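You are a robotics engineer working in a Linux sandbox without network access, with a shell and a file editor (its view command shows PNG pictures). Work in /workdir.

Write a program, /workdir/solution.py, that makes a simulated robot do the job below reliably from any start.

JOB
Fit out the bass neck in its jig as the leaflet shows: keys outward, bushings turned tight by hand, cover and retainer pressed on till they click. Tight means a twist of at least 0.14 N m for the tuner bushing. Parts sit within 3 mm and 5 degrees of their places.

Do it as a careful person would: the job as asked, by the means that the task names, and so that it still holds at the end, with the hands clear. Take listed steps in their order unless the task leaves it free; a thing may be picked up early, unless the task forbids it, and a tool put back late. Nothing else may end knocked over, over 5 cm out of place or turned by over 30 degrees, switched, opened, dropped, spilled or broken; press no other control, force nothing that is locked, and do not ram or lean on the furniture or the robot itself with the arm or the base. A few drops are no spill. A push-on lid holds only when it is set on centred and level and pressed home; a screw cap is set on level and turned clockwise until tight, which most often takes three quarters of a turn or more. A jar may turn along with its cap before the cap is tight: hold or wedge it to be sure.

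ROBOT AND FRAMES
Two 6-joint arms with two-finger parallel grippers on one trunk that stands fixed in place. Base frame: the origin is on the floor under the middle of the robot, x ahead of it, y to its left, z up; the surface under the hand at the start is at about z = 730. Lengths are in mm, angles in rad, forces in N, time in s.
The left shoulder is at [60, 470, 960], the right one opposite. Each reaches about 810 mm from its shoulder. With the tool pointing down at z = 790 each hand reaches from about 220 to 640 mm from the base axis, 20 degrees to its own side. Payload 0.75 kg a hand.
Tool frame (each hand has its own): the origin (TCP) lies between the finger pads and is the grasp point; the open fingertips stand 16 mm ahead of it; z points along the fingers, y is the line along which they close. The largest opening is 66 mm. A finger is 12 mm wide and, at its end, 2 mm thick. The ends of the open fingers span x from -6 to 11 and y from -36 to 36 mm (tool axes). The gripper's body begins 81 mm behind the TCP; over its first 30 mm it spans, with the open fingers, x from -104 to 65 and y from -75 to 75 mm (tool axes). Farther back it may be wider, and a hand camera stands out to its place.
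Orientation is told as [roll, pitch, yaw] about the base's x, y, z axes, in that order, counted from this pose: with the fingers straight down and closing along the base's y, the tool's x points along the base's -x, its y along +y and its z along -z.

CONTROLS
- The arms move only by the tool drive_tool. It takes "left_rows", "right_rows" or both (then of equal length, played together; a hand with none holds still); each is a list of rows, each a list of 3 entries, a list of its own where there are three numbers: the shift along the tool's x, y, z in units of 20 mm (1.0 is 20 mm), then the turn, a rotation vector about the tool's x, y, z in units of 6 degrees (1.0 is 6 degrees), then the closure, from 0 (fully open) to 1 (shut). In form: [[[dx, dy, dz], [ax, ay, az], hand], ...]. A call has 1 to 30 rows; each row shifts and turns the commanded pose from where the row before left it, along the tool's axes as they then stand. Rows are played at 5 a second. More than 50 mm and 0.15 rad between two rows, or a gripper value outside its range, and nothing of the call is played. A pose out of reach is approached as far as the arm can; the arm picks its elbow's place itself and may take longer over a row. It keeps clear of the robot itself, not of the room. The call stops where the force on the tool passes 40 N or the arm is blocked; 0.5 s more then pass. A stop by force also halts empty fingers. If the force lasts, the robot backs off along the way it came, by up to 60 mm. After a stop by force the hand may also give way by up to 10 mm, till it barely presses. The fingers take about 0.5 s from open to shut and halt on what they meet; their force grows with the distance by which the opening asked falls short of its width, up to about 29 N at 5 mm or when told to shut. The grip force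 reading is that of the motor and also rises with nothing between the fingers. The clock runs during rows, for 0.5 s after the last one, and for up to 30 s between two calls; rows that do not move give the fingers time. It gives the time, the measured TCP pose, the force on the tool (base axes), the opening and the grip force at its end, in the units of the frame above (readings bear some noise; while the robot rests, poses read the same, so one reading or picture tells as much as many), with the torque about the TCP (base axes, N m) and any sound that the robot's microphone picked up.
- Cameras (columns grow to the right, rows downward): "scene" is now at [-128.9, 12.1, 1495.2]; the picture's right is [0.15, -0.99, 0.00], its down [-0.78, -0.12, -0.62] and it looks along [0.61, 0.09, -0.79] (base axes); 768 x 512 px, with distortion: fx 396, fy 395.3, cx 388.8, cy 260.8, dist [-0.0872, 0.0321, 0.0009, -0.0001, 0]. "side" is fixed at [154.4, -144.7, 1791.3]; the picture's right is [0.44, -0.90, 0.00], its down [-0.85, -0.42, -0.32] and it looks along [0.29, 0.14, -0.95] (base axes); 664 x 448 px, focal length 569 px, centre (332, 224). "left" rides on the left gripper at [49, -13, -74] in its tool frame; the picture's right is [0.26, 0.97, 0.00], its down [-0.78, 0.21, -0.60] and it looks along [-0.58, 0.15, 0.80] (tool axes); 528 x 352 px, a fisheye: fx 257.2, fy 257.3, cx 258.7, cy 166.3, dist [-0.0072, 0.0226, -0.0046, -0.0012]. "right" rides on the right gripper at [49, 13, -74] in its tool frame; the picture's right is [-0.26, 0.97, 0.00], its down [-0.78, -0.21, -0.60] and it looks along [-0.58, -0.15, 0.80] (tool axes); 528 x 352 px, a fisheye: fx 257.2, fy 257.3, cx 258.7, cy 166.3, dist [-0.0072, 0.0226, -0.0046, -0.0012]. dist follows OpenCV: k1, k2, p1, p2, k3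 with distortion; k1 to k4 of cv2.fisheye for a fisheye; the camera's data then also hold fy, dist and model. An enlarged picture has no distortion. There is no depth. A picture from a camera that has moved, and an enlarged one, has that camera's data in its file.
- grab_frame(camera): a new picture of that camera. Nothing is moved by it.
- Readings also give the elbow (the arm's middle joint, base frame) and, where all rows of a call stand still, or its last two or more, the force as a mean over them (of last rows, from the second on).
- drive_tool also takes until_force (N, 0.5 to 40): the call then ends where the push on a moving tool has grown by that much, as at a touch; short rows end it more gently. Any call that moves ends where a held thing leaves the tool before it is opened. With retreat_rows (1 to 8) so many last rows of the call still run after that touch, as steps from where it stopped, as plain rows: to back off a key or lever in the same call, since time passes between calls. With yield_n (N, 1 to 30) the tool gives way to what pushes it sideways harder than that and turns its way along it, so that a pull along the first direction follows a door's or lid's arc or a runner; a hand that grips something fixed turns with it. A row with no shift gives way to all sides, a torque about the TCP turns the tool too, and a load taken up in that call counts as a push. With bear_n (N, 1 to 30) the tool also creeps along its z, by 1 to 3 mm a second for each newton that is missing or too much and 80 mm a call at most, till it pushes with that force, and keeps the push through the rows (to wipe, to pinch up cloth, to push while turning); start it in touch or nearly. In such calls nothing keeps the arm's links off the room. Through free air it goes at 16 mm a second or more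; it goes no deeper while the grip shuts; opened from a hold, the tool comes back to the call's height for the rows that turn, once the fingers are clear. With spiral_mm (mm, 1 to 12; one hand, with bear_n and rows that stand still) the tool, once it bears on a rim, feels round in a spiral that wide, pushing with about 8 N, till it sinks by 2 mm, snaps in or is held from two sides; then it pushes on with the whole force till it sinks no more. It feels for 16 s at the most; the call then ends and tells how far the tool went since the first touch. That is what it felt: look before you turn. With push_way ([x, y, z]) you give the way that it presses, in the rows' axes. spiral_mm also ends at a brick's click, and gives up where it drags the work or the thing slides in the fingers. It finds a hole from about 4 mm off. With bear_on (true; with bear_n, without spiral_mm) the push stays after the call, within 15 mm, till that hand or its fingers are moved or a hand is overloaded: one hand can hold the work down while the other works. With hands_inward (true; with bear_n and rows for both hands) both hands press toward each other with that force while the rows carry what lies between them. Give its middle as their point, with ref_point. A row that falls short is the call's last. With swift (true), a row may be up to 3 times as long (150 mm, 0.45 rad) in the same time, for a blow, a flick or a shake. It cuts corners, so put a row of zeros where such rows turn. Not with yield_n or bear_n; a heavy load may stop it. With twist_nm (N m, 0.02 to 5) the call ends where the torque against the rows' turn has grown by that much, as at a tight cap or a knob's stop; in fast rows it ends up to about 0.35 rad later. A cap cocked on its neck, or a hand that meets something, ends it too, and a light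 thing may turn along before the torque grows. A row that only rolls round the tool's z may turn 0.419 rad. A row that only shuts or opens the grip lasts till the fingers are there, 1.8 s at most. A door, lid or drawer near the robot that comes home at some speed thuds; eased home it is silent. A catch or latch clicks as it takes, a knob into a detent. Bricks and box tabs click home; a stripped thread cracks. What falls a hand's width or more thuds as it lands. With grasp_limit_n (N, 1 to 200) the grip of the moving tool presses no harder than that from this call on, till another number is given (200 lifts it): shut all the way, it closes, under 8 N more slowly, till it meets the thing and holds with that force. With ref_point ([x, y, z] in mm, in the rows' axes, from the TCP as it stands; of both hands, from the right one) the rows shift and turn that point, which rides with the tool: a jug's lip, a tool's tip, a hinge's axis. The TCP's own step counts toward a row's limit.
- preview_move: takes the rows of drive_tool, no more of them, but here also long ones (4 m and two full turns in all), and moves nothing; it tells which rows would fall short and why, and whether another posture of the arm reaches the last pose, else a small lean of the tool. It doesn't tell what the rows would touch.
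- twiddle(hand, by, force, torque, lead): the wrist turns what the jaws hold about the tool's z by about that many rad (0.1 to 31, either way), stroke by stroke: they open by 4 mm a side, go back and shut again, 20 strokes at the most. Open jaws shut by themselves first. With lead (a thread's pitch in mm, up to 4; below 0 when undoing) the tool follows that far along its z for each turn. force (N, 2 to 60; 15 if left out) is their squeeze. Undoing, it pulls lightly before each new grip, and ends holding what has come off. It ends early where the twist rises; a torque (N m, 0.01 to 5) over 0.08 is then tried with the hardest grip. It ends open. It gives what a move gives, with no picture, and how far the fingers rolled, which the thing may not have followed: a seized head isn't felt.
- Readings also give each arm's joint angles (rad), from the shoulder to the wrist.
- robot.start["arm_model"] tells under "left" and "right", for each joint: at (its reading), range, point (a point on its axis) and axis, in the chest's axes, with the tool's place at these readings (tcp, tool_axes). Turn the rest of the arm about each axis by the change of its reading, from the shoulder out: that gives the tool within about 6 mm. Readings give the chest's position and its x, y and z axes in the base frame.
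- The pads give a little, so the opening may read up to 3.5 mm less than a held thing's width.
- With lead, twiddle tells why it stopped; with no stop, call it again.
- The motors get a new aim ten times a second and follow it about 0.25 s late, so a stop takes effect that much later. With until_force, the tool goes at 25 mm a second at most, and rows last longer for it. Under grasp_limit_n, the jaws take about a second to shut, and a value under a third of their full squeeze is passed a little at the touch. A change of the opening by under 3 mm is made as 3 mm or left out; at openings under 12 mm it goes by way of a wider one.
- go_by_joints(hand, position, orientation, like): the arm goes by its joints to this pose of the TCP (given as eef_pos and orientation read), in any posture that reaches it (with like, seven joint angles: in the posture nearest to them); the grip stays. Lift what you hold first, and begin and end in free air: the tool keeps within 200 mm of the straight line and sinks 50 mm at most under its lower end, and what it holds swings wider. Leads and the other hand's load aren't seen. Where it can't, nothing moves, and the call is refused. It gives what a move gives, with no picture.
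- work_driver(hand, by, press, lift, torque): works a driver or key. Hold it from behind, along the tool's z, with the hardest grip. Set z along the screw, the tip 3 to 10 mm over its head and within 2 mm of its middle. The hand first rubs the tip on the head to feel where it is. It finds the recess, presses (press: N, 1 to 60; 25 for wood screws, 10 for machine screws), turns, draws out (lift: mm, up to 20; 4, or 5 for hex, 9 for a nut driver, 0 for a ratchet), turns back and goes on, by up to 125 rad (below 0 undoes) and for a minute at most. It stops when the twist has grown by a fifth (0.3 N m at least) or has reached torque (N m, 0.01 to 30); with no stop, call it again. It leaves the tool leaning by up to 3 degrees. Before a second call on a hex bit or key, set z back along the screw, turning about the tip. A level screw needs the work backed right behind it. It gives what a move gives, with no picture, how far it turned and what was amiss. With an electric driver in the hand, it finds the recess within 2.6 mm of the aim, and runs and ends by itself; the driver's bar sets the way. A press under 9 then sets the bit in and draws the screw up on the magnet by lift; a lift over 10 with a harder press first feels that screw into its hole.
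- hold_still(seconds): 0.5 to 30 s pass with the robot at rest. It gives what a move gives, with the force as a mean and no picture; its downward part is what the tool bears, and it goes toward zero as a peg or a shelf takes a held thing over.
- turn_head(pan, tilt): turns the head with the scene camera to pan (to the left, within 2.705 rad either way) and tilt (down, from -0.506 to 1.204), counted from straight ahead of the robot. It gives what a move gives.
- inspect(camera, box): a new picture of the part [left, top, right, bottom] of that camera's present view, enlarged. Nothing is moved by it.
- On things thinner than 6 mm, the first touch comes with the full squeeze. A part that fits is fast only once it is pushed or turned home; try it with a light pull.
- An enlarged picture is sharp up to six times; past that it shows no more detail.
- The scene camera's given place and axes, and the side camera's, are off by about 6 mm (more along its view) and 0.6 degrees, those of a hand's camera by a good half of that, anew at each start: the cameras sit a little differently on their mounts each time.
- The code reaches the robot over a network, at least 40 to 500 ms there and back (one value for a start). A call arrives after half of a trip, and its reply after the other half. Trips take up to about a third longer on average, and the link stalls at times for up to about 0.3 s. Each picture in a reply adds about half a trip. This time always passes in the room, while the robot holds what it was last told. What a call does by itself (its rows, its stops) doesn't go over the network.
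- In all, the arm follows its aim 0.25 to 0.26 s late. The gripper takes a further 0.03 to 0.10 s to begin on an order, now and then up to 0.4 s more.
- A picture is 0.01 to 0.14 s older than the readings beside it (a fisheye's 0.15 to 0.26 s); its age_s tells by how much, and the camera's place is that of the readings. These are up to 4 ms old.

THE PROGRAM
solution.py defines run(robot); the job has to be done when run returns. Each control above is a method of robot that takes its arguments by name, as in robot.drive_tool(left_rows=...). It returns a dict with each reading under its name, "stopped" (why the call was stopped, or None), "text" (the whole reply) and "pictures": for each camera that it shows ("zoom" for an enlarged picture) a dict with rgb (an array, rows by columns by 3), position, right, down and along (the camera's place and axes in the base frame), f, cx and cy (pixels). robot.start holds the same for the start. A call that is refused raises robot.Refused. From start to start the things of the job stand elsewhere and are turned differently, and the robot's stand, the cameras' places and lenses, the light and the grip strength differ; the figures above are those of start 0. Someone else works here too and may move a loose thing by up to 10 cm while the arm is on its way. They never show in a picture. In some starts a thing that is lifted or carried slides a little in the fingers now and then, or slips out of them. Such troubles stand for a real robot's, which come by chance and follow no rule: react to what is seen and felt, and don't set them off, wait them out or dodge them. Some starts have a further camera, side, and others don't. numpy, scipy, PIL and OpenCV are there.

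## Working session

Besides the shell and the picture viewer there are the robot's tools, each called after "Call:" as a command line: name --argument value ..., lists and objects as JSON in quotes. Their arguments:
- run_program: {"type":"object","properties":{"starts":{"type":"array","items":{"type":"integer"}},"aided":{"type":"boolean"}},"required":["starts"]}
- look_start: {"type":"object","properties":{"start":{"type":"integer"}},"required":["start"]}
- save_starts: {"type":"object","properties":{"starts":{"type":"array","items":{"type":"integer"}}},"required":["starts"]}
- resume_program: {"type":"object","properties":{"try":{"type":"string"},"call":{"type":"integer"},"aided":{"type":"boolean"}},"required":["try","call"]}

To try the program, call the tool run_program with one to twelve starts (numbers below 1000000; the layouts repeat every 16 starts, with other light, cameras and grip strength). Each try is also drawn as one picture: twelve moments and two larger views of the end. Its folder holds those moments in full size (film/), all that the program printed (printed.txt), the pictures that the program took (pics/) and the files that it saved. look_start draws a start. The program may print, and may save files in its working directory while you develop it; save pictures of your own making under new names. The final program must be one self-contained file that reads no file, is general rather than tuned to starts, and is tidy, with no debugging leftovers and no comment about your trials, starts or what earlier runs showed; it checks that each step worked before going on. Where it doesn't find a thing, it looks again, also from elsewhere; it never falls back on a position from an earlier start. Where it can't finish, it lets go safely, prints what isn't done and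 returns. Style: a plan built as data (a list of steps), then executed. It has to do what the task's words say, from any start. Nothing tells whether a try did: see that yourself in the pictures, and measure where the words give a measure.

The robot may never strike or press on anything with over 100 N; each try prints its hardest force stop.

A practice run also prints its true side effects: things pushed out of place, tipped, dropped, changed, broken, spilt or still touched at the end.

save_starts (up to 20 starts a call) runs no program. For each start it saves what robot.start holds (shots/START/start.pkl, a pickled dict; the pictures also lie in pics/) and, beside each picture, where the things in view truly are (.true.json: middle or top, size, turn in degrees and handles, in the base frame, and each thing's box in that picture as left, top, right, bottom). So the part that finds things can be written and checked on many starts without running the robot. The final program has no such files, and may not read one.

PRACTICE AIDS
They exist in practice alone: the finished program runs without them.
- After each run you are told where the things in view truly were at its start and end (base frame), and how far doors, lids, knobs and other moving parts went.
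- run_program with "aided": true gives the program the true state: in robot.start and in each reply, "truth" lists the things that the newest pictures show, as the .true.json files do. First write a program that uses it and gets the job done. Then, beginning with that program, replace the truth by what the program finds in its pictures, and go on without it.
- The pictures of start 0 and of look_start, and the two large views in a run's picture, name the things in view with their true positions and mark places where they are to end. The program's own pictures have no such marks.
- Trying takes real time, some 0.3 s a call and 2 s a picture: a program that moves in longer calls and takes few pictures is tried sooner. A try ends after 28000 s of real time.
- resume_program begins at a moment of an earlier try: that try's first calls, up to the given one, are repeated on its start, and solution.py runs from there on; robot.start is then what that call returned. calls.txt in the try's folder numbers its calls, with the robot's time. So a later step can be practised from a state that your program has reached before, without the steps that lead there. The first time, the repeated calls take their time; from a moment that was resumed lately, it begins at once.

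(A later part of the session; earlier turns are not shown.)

View /tmp/a.png

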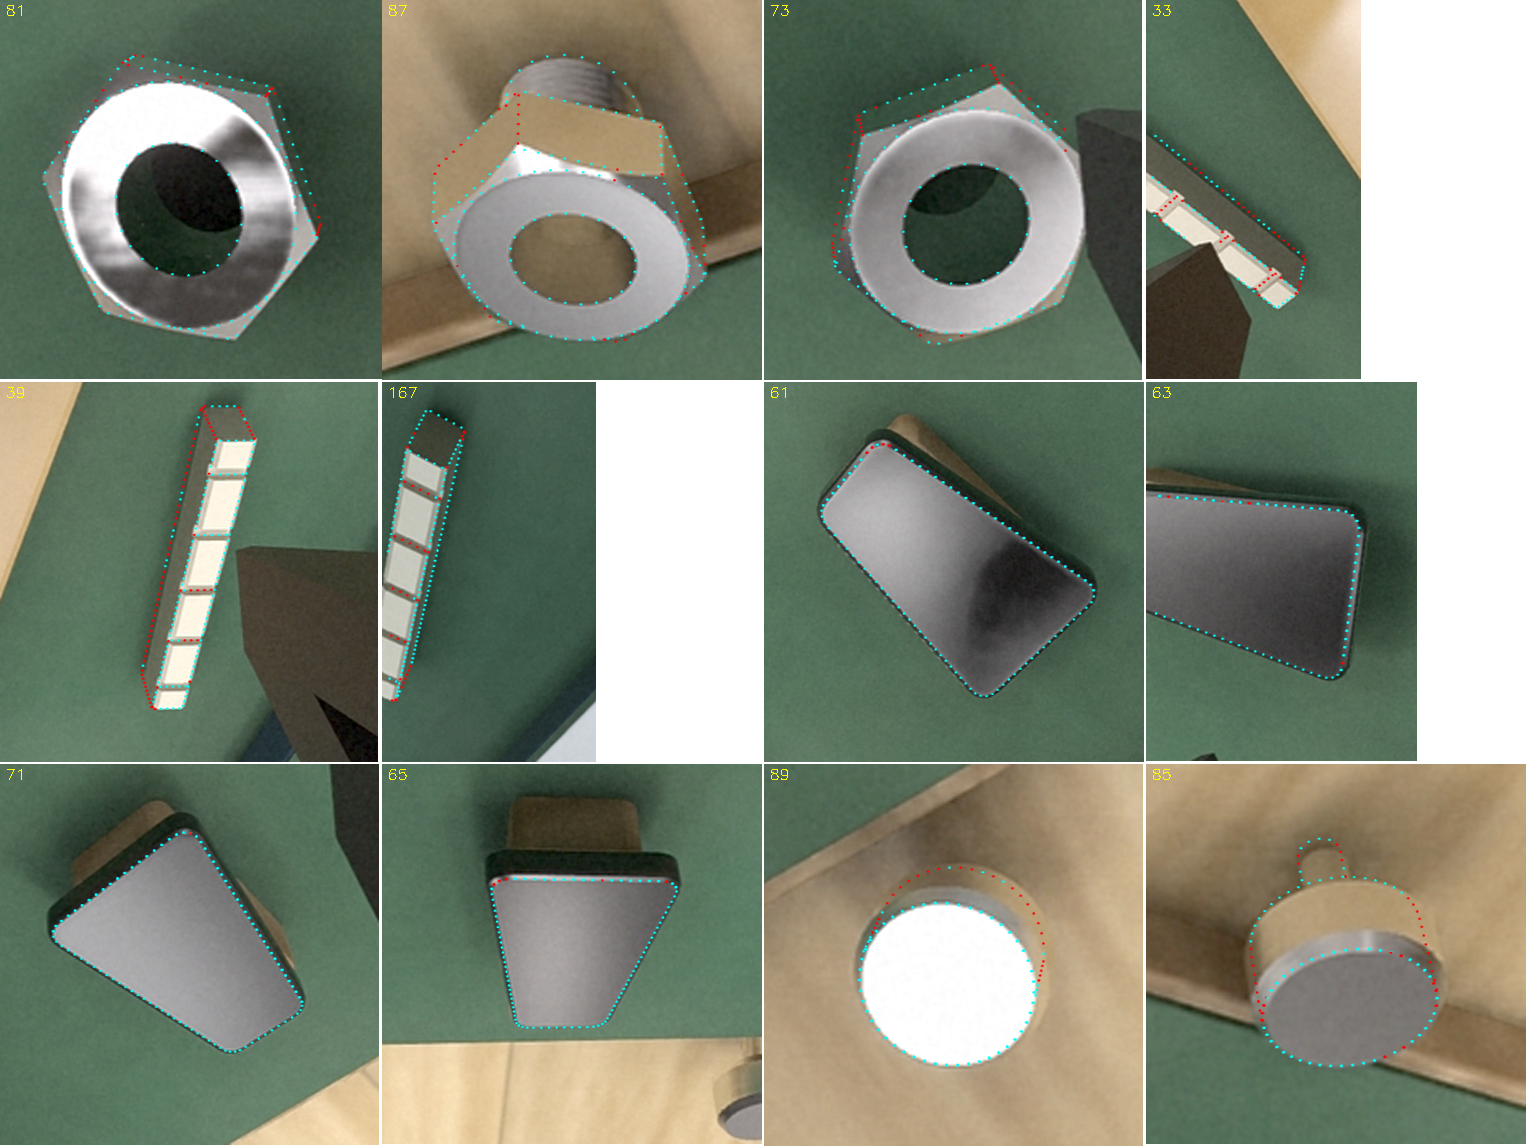

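```bash
cd /workdir && ls -la . src dev && wc -l src/* dev/*.py
```

```text
.:
total 40
drwxr-xr-x  8 agent agent 4096 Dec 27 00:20 .
drwxr-xr-x 22 root  root  4096 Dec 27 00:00 ..
drwxr-xr-x  2 agent agent 4096 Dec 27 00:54 dev
drwxr-xr-x  2 agent agent 4096 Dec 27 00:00 pics
drwxr-xr-x 27 agent agent 4096 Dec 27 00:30 runs
drwxr-xr-x 18 agent agent 4096 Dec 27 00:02 shots
-rw-r--r--  1 agent agent 2772 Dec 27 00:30 solution.py
drwxr-xr-x  2 agent agent 4096 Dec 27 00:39 src
drwxr-xr-x  3 agent agent 4096 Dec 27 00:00 start0

dev:
total 100
drwxr-xr-x 2 agent agent  4096 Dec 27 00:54 .
drwxr-xr-x 8 agent agent  4096 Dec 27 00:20 ..
-rw-r--r-- 1 agent agent 16069 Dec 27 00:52 P012.pkl
-rw-r--r-- 1 agent agent  4380 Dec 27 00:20 base0.py
-rw-r--r-- 1 agent agent   378 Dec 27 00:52 k12.py
-rw-r--r-- 1 agent agent   610 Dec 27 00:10 kin0.py
-rw-r--r-- 1 agent agent  5791 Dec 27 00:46 lib.py
-rw-r--r-- 1 agent agent  2306 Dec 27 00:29 m1.py
-rw-r--r-- 1 agent agent  2099 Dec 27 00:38 m2.py
-rw-r--r-- 1 agent agent 13585 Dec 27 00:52 m3.pkl
-rw-r--r-- 1 agent agent  5696 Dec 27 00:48 m3.py
-rw-r--r-- 1 agent agent  1917 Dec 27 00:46 m4.py
-rw-r--r-- 1 agent agent  2107 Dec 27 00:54 m5.py
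-rw-r--r-- 1 agent agent  2224 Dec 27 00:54 m6.py
-rw-r--r-- 1 agent agent   889 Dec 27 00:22 ortho.py
-rw-r--r-- 1 agent agent  1539 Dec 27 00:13 plot.py

src:
total 32
drwxr-xr-x 2 agent agent 4096 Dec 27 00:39 .
drwxr-xr-x 8 agent agent 4096 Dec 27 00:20 ..
-rw-r--r-- 1 agent agent 2268 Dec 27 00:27 a_geom.py
-rw-r--r-- 1 agent agent 5364 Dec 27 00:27 b_shape.py
-rw-r--r-- 1 agent agent 7329 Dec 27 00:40 c_view.py
-rw-r--r-- 1 agent agent 2348 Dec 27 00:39 d_kin.py
  103 src/a_geom.py
  118 src/b_shape.py
  149 src/c_view.py
   59 src/d_kin.py
   92 dev/base0.py
    6 dev/k12.py
   13 dev/kin0.py
  102 dev/lib.py
   37 dev/m1.py
   37 dev/m2.py
   88 dev/m3.py
   30 dev/m4.py
   35 dev/m5.py
   28 dev/m6.py
   15 dev/ortho.py
   27 dev/plot.py
  939 total
```

```bash
cd /workdir && cat src/a_geom.py src/b_shape.py src/c_view.py src/d_kin.py
```

```text
import itertools

import cv2
import numpy as np
from scipy.spatial.transform import Rotation

# ------------------------------------------------------------------ geometry

DEG = np.pi / 180
X, Y, Z = np.eye(3)


def rot(vector):
    return cv2.Rodrigues(np.array(vector, float))[0]


def rotvec(R):
    return Rotation.from_matrix(R).as_rotvec()


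def rx(a):
    c, s = np.cos(a), np.sin(a)
    return np.array([[1, 0, 0], [0, c, -s], [0, s, c]])


def ry(a):
    c, s = np.cos(a), np.sin(a)
    return np.array([[c, 0, s], [0, 1, 0], [-s, 0, c]])


def rz(a):
    c, s = np.cos(a), np.sin(a)
    return np.array([[c, -s, 0], [s, c, 0], [0, 0, 1]])


def pose(R=None, p=(0, 0, 0)):
    T = np.eye(4)
    if R is not None:
        T[:3, :3] = R
    T[:3, 3] = p
    return T


def at(x, y, z, yaw=0.0):
    return pose(rz(yaw), (x, y, z))


def inv(T):
    return pose(T[:3, :3].T, -T[:3, :3].T @ T[:3, 3])


def apply(T, points):
    return np.asarray(points, float) @ T[:3, :3].T + T[:3, 3]


def nudged(T, twist):
    """T shifted by twist[:3] and turned about its own origin by twist[3:], in outer axes."""
    return pose(rot(twist[3:]) @ T[:3, :3], T[:3, 3] + twist[:3])


def shifted(T, shift):
    return pose(T[:3, :3], T[:3, 3] + shift)


def gap(A, B):
    """The twist for which nudged(A, twist) is B."""
    return np.r_[B[:3, 3] - A[:3, 3], rotvec(B[:3, :3] @ A[:3, :3].T)]


def unit(v):
    return v / (np.linalg.norm(v, axis=-1, keepdims=True) + 1e-12)


def length(v):
    return float(np.linalg.norm(v))


def wrap(a, period=2 * np.pi):
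    return (a + period / 2) % period - period / 2


def yaw_of(T):
    return np.arctan2(T[1, 0] - T[0, 1], T[0, 0] + T[1, 1])


def angle_between(a, b):
    return float(np.arccos(np.clip(unit(a) @ unit(b), -1, 1)))


def skew(v):
    return np.array([[0, -v[2], v[1]], [v[2], 0, -v[0]], [-v[1], v[0], 0]])


def spread(xy, z, tilt, yaw):
    """Covariance of a pose from its standard deviations (mm, degrees)."""
    return np.diag(np.array([xy, xy, z, tilt * DEG, tilt * DEG, yaw * DEG]) ** 2)


def carried(cov, source, target):
    """Covariance of a twist about the point source, told about the point target."""
    A = np.eye(6)
    A[:3, 3:] = -skew(np.asarray(target) - source)
    return A @ cov @ A.T
# -------------------------------------------------------------------- shapes


def circle(radius, x=0.0, y=0.0, n=24):
    a = (np.arange(n) + 0.5) * 2 * np.pi / n
    return np.c_[x + radius * np.cos(a), y + radius * np.sin(a)]


def rounded(corners, radius):
    """An anticlockwise convex outline with its corners rounded off."""
    corners, out = np.asarray(corners, float), []
    for before, here, after in zip(np.roll(corners, 1, 0), corners, np.roll(corners, -1, 0)):
        u, v = unit(here - before), unit(after - here)
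        turn = np.arctan2(u[0] * v[1] - u[1] * v[0], u @ v)
        centre = here + unit(v - u) * radius / np.cos(turn / 2)
        a = np.arctan2(-u[0], u[1]) + np.linspace(0, turn, 5)
        out.extend(centre + radius * np.c_[np.cos(a), np.sin(a)])
    return np.array(out)


def rectangle(x0, x1, y0, y1, radius=0.0):
    corners = np.array([[x0, y0], [x1, y0], [x1, y1], [x0, y1]], float)
    return rounded(corners, radius) if radius else corners


def ring(outline, z):
    return np.c_[outline, np.broadcast_to(z, len(outline))]


class Shape:
    """A rigid thing as convex solids, with points along the edges that a camera can see."""

    def __init__(self, step):
        self.step = step
        self.solids = []
        self.rows = []

    def line(self, a, b, face, other_face, smooth=False, weight=1.0):
        a, b = np.asarray(a, float), np.asarray(b, float)
        size = length(b - a)
        n = max(1, int(round(size / self.step)))
        for k in range(n):
            self.rows.append(np.r_[a + (b - a) * (k + 0.5) / n, (b - a) / size, face, other_face,
                                   smooth, weight * size / n])
        return self

    def mark(self, outline, z, weight=1.0):
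        """The rim of a hole or an inlay in a top face."""
        points = ring(outline, z)
        for a, b in zip(points, np.roll(points, -1, 0)):
            self.line(a, b, Z, Z, weight=weight)
        return self

    def loft(self, lower, upper, weights=(1.0, 1.0, 1.0)):
        """A solid between two rings; weights tell how well its foot, sides and top rim show."""
        after, above = np.roll(lower, -1, 0), np.roll(upper, -1, 0)
        sides = unit(np.cross(above - lower, upper - after))
        top = unit(np.cross(upper, above).sum(0))
        foot = -unit(np.cross(lower, after).sum(0))
        normals = np.vstack([sides, foot, top])
        corners = np.vstack([lower, upper])
        self.solids.append((normals, (corners @ normals.T).max(0), corners))
        for k, side in enumerate(sides):
            if weights[0]:
                self.line(lower[k], after[k], foot, side, weight=weights[0])
            if weights[1]:
                self.line(lower[k], upper[k], sides[k - 1], side, sides[k - 1] @ side > 0.8, weights[1])
            if weights[2]:
                self.line(upper[k], above[k], top, side, weight=weights[2])
        return self

    def prism(self, outline, z0, z1, weights=(1.0, 1.0, 1.0)):
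        return self.loft(ring(outline, z0), ring(outline, z1), weights)

    def inside(self, points, margin=0.0):
        found = np.zeros(len(points), bool)
        for normals, offsets, _ in self.solids:
            found |= (points @ normals.T - offsets).max(1) < margin
        return found

    def done(self):
        """Pack the edge points, leaving out seams between solids that join flush."""
        rows = np.array(self.rows).reshape(-1, 14)
        P, A, B = rows[:, 0:3], rows[:, 6:9], rows[:, 9:12]
        seam = self.inside(P, -0.1)
        for one, two in ((A, B), (B, A)):
            beyond = P + 0.3 * unit(two - one * (one * two).sum(1, keepdims=True))
            flush = self.inside(beyond - 0.15 * one) & ~self.inside(beyond + 0.15 * one)
            seam |= flush & ((one * two).sum(1) < 0.8)
        self.rows = rows[~seam]
        self.corners = np.vstack([solid[2] for solid in self.solids] + [P])
        self.balls = [(c.mean(0), np.linalg.norm(c - c.mean(0), axis=1).max()) for _, _, c in self.solids]
        return self

    def hides(self, points, eye, margin=-0.15):
        """Which points lie behind this shape as seen from eye (all in its own frame)."""
        hidden = np.zeros(len(points), bool)
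        rays = eye - points
        squares = (rays * rays).sum(1)
        for (normals, offsets, _), (centre, radius) in zip(self.solids, self.balls):
            along = np.clip(((centre - points) * rays).sum(1) / squares, 0, 1)
            miss = points + along[:, None] * rays - centre
            near = np.flatnonzero(~hidden & ((miss * miss).sum(1) < (radius + margin + 1) ** 2))
            if len(near):
                room = offsets + margin - points[near] @ normals.T
                rate = rays[near] @ normals.T + 1e-9
                enter = np.where(rate < 0, room / rate, 0).max(1)
                leave = np.where(rate > 0, room / rate, 1).min(1)
                hidden[near] = np.maximum(enter, 0) < np.minimum(leave, 1)
        return hidden

    def showing(self, eye):
        """The edge points that face eye and that the shape itself does not hide."""
        rows = self.rows
        rays = eye - rows[:, 0:3]
        one, two = (rays * rows[:, 6:9]).sum(1) > 0, (rays * rows[:, 9:12]).sum(1) > 0
        rows = rows[np.where(rows[:, 12] > 0, one != two, one | two)]
        return rows[~self.hides(rows[:, 0:3], eye)]
# ------------------------------------------------------------------ pictures


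class View:
    """A picture with its camera; T is the camera's pose (right, down, along)."""

    def __init__(self, picture):
        u, _, v = np.linalg.svd(np.array([picture["right"], picture["down"], picture["along"]]).T)
        self.T = pose(u @ v, picture["position"])
        self.f = np.array([picture["f"], picture.get("fy", picture["f"])])
        self.c = np.array([picture["cx"], picture["cy"]])
        self.model = picture.get("model")
        self.k = picture.get("dist")
        self.rgb = np.asarray(picture["rgb"])
        self.size = np.array(self.rgb.shape[1::-1])
        self.image = cv2.GaussianBlur(self.rgb.astype(np.float32), (0, 0), 0.7)
        self.blind = np.zeros(self.rgb.shape[:2], np.uint8)

    @property
    def eye(self):
        return self.T[:3, 3]

    def pixels(self, local):
        k = self.k
        if self.model == "fisheye":
            r = np.hypot(local[..., 0], local[..., 1]) + 1e-9
            t = np.minimum(np.arctan2(r, local[..., 2]), 1.5)
            s = t * t
            scale = t * (1 + s * (k[0] + s * (k[1] + s * (k[2] + s * k[3])))) / r
            return local[..., :2] * scale[..., None] * self.f + self.c
        u = local[..., :2] / np.maximum(local[..., 2:], 1e-3)
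        if self.model == "radial":
            x, y = u[..., 0], u[..., 1]
            s = x * x + y * y
            scale = 1 + s * (k[0] + s * (k[1] + s * k[4]))
            u = np.stack([x * scale + 2 * k[2] * x * y + k[3] * (s + 2 * x * x),
                          y * scale + k[2] * (s + 2 * y * y) + 2 * k[3] * x * y], -1)
        return u * self.f + self.c

    def project(self, points):
        return self.pixels((np.asarray(points, float) - self.eye) @ self.T[:3, :3])

    def within(self, uv, border=3):
        """Which pixels lie in the picture and outside its blind parts."""
        ok = ((uv > border) & (uv < self.size - 1 - border)).all(-1)
        whole = np.where(ok[..., None], uv + 0.5, 0).astype(int)
        return ok & (self.blind[whole[..., 1], whole[..., 0]] == 0)

    def sample(self, uv, image=None):
        uv = np.asarray(uv, np.float32)
        flat = uv.reshape(-1, uv.shape[-2] if uv.ndim > 2 else 1, 2)
        image = self.image if image is None else image
        parts = [cv2.remap(image, flat[k:k + 30000], None, cv2.INTER_LINEAR, borderMode=cv2.BORDER_REPLICATE)
                 for k in range(0, len(flat), 30000)]
        return np.concatenate(parts).reshape(uv.shape[:-1] + image.shape[2:])

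    def edges(self, uv, normals, reach, keep=4):
        """Offsets and strengths (0 to 1) of the best edges that cross each search line."""
        steps = np.arange(-reach - 2, reach + 3.0)
        line = uv[:, None] + steps[:, None] * normals[:, None]
        aside = 1.2 * normals[:, None, ::-1] * (1, -1)
        one, two = self.sample(line + aside), self.sample(line - aside)
        colour = (one + two + self.sample(line)) / 3
        across = np.linalg.norm(colour[:, 2:] - colour[:, :-2], axis=2) / 2
        along = np.linalg.norm(one - two, axis=2)[:, 1:-1] / 2.4
        a, b, c = across[:, :-2], across[:, 1:-1], across[:, 2:]
        contrast = b / (2.0 + 0.04 * colour[:, 2:-2].mean(2))
        strength = contrast ** 2 / (1 + contrast ** 2) / (1 + (along[:, 1:-1] / (0.4 * b + 0.3)) ** 4)
        strength *= (b >= a) & (b > c) & self.within(line[:, 2:-2], 1)
        offsets = steps[2:-2] + 0.5 * (a - c) / np.minimum(a - 2 * b + c, -1e-6)
        best = np.argsort(-strength, 1)[:, :keep]
        strength = np.take_along_axis(strength, best, 1)
        return np.where(strength > 0, np.take_along_axis(offsets, best, 1), 0), strength


class Trace:
    """The edge points of a shape at a pose that one view shows."""

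    def __init__(self, view, shape, T, others=(), most=500):
        rows = shape.showing(apply(inv(T), view.eye))
        rows = rows[view.within(view.project(apply(T, rows[:, :3])))]
        for other, place in others:
            back = inv(place)
            rows = rows[~other.hides(apply(back @ T, rows[:, :3]), apply(back, view.eye))]
        stride = len(rows) // most + 1
        rows = rows[::stride]
        self.view, self.points = view, rows[:, :3]
        world = apply(T, self.points)
        self.uv = view.project(world)
        tangents = view.project(world + rows[:, 3:6] @ T[:3, :3].T * 0.1) - self.uv
        self.normals = unit(tangents)[:, ::-1] * (1, -1)
        self.span = np.linalg.norm(tangents, axis=1) * 10 * rows[:, 13] * stride
        slopes = np.stack([((view.project(world + 0.1 * e) - self.uv) * self.normals).sum(1) * 10
                           for e in np.eye(3)], 1)
        self.scale = np.linalg.norm(slopes, axis=1)
        self.jacobian = np.c_[slopes, np.cross(world - T[:3, 3], slopes)]
        self.offsets = self.strength = np.zeros((0, 1))

    def search(self, reach):
        if len(self.uv):
            self.offsets, self.strength = self.view.edges(self.uv, self.normals, int(reach))
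        return self

    def moved(self, T):
        return ((self.view.project(apply(T, self.points)) - self.uv) * self.normals).sum(1)

    def pull(self, moved, blur):
        """For each point: how far its edge lies, and how sure that match is."""
        misses = self.offsets - moved[:, None]
        weights = self.strength * np.exp(-0.5 * (misses / blur[:, None]) ** 2)
        total = weights.sum(1)
        return (weights * misses).sum(1) / (total + 1e-9), total / (total + 0.15)

    def support(self):
        """Per point, how well an edge of the picture backs it up (0 to 1)."""
        self.search(3)
        slack = np.hypot(0.9, 0.25 * self.scale)
        return (self.strength * np.exp(-0.5 * (self.offsets / slack[:, None]) ** 2)).max(1)


class Fit:
    """A pose with its covariance, the share of its edges found, and their length in pixels."""

    def __init__(self, T, cov, score=0.0, span=0.0):
        self.T, self.cov, self.score, self.span = T, cov, score, span


def rate(views, shape, T, others=()):
    traces = [Trace(view, shape, T, others) for view in views]
    span = sum(trace.span.sum() for trace in traces)
    return sum(trace.support() @ trace.span for trace in traces if len(trace.uv)) / (span + 1e-9), span


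def refine(views, shape, T, prior, cov, others=(), blurs=(4.0, 2.0, 1.0), noise=0.12):
    """Draw a shape from the pose T onto the pictures' edges; prior and cov tell what is expected."""
    firmness = np.linalg.inv(cov)
    information = firmness
    for blur in blurs:
        traces = [Trace(view, shape, T, others).search(2.5 * blur + 2) for view in views]
        traces = [trace for trace in traces if len(trace.uv)]
        for _ in range(4):
            information, drive = firmness.copy(), firmness @ gap(T, prior)
            for trace in traces:
                miss, sure = trace.pull(trace.moved(T), np.hypot(blur, 0.2 * trace.scale))
                weight = sure * trace.span / 12 / (0.15 * blur ** 2 + (noise * trace.scale) ** 2)
                information += trace.jacobian.T @ (trace.jacobian * weight[:, None])
                drive += trace.jacobian.T @ (weight * miss)
            T = nudged(T, 1.3 * np.linalg.solve(information, drive))
    return Fit(T, np.linalg.inv(information), *rate(views, shape, T, others))
# ---------------------------------------------------------------- kinematics

SIDE = {"left": -1, "right": 1}
DOWN = np.diag([-1.0, 1.0, -1.0])
UPPER_ARM, FOREARM, HAND = np.array([59.55, 0, 300.0]), 300.0, 199.7
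JOINT_LOW = np.array([-3.054, -1.815, 0.035, -3.054, -1.833, -3.054])
JOINT_HIGH = np.array([3.054, 1.222, 3.107, 3.054, 2.199, 3.054])


def shoulder(hand):
    return np.array([60.0, -470.0 * SIDE[hand], 960.0])


def chain(hand, q):
    """The tool's pose at these joint angles, with each joint's axis and a point on it."""
    s, base = SIDE[hand], shoulder(hand)
    R0 = rz(s * q[0])
    R1 = R0 @ ry(q[1])
    R2 = R1 @ ry(q[2])
    R3 = R2 @ rz(s * q[3])
    R5 = R3 @ ry(q[4]) @ rz(s * q[5])
    elbow = base + R1 @ UPPER_ARM
    wrist = elbow + R2[:, 2] * FOREARM
    axes = np.array([s * Z, R0[:, 1], R0[:, 1], s * R2[:, 2], R3[:, 1], s * R5[:, 2]])
    return pose(R5, wrist + R5[:, 2] * HAND), axes, np.array([base, base, elbow, wrist, wrist, wrist])


def joints_for(hand, T):
    """The joint angles for a tool pose, elbow up; None where the arm is too short."""
    s = SIDE[hand]
    w = T[:3, 3] - T[:3, 2] * HAND - shoulder(hand)
    turn, out = np.arctan2(w[1], w[0]), np.hypot(w[0], w[1])
    upper, crook = length(UPPER_ARM), np.arctan2(UPPER_ARM[0], UPPER_ARM[2])
    c = (w @ w - upper ** 2 - FOREARM ** 2) / (2 * upper * FOREARM)
    if abs(c) > 1:
        return None
    bend = np.arccos(c)
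    lift = np.arctan2(out, w[2]) - np.arctan2(FOREARM * np.sin(bend), upper + FOREARM * c) - crook
    M = (rz(turn) @ ry(lift + bend + crook)).T @ T[:3, :3]
    return np.array([s * turn, lift, bend + crook, s * np.arctan2(M[1, 2], M[0, 2]),
                     np.arccos(np.clip(M[2, 2], -1, 1)), s * np.arctan2(M[2, 1], -M[2, 0])])


def jacobian(hand, q, point):
    _, axes, origins = chain(hand, q)
    return np.vstack([np.cross(axes, point - origins).T, axes.T])


def mount(hand):
    """The hand camera's nominal pose in the tool frame."""
    s = SIDE[hand]
    along = unit(np.array([-0.5767, -0.154 * s, 0.8023]))
    right = unit(np.cross(Z, along) * -1)
    return pose(np.c_[right, np.cross(along, right), along], (49, 13 * s, -74))


def tool_reading(reply, hand):
    roll, pitch, yaw = reply[hand + "_orientation"]
    return pose(rz(yaw) @ ry(pitch) @ rx(roll) @ DOWN, reply[hand + "_eef_pos"])
```

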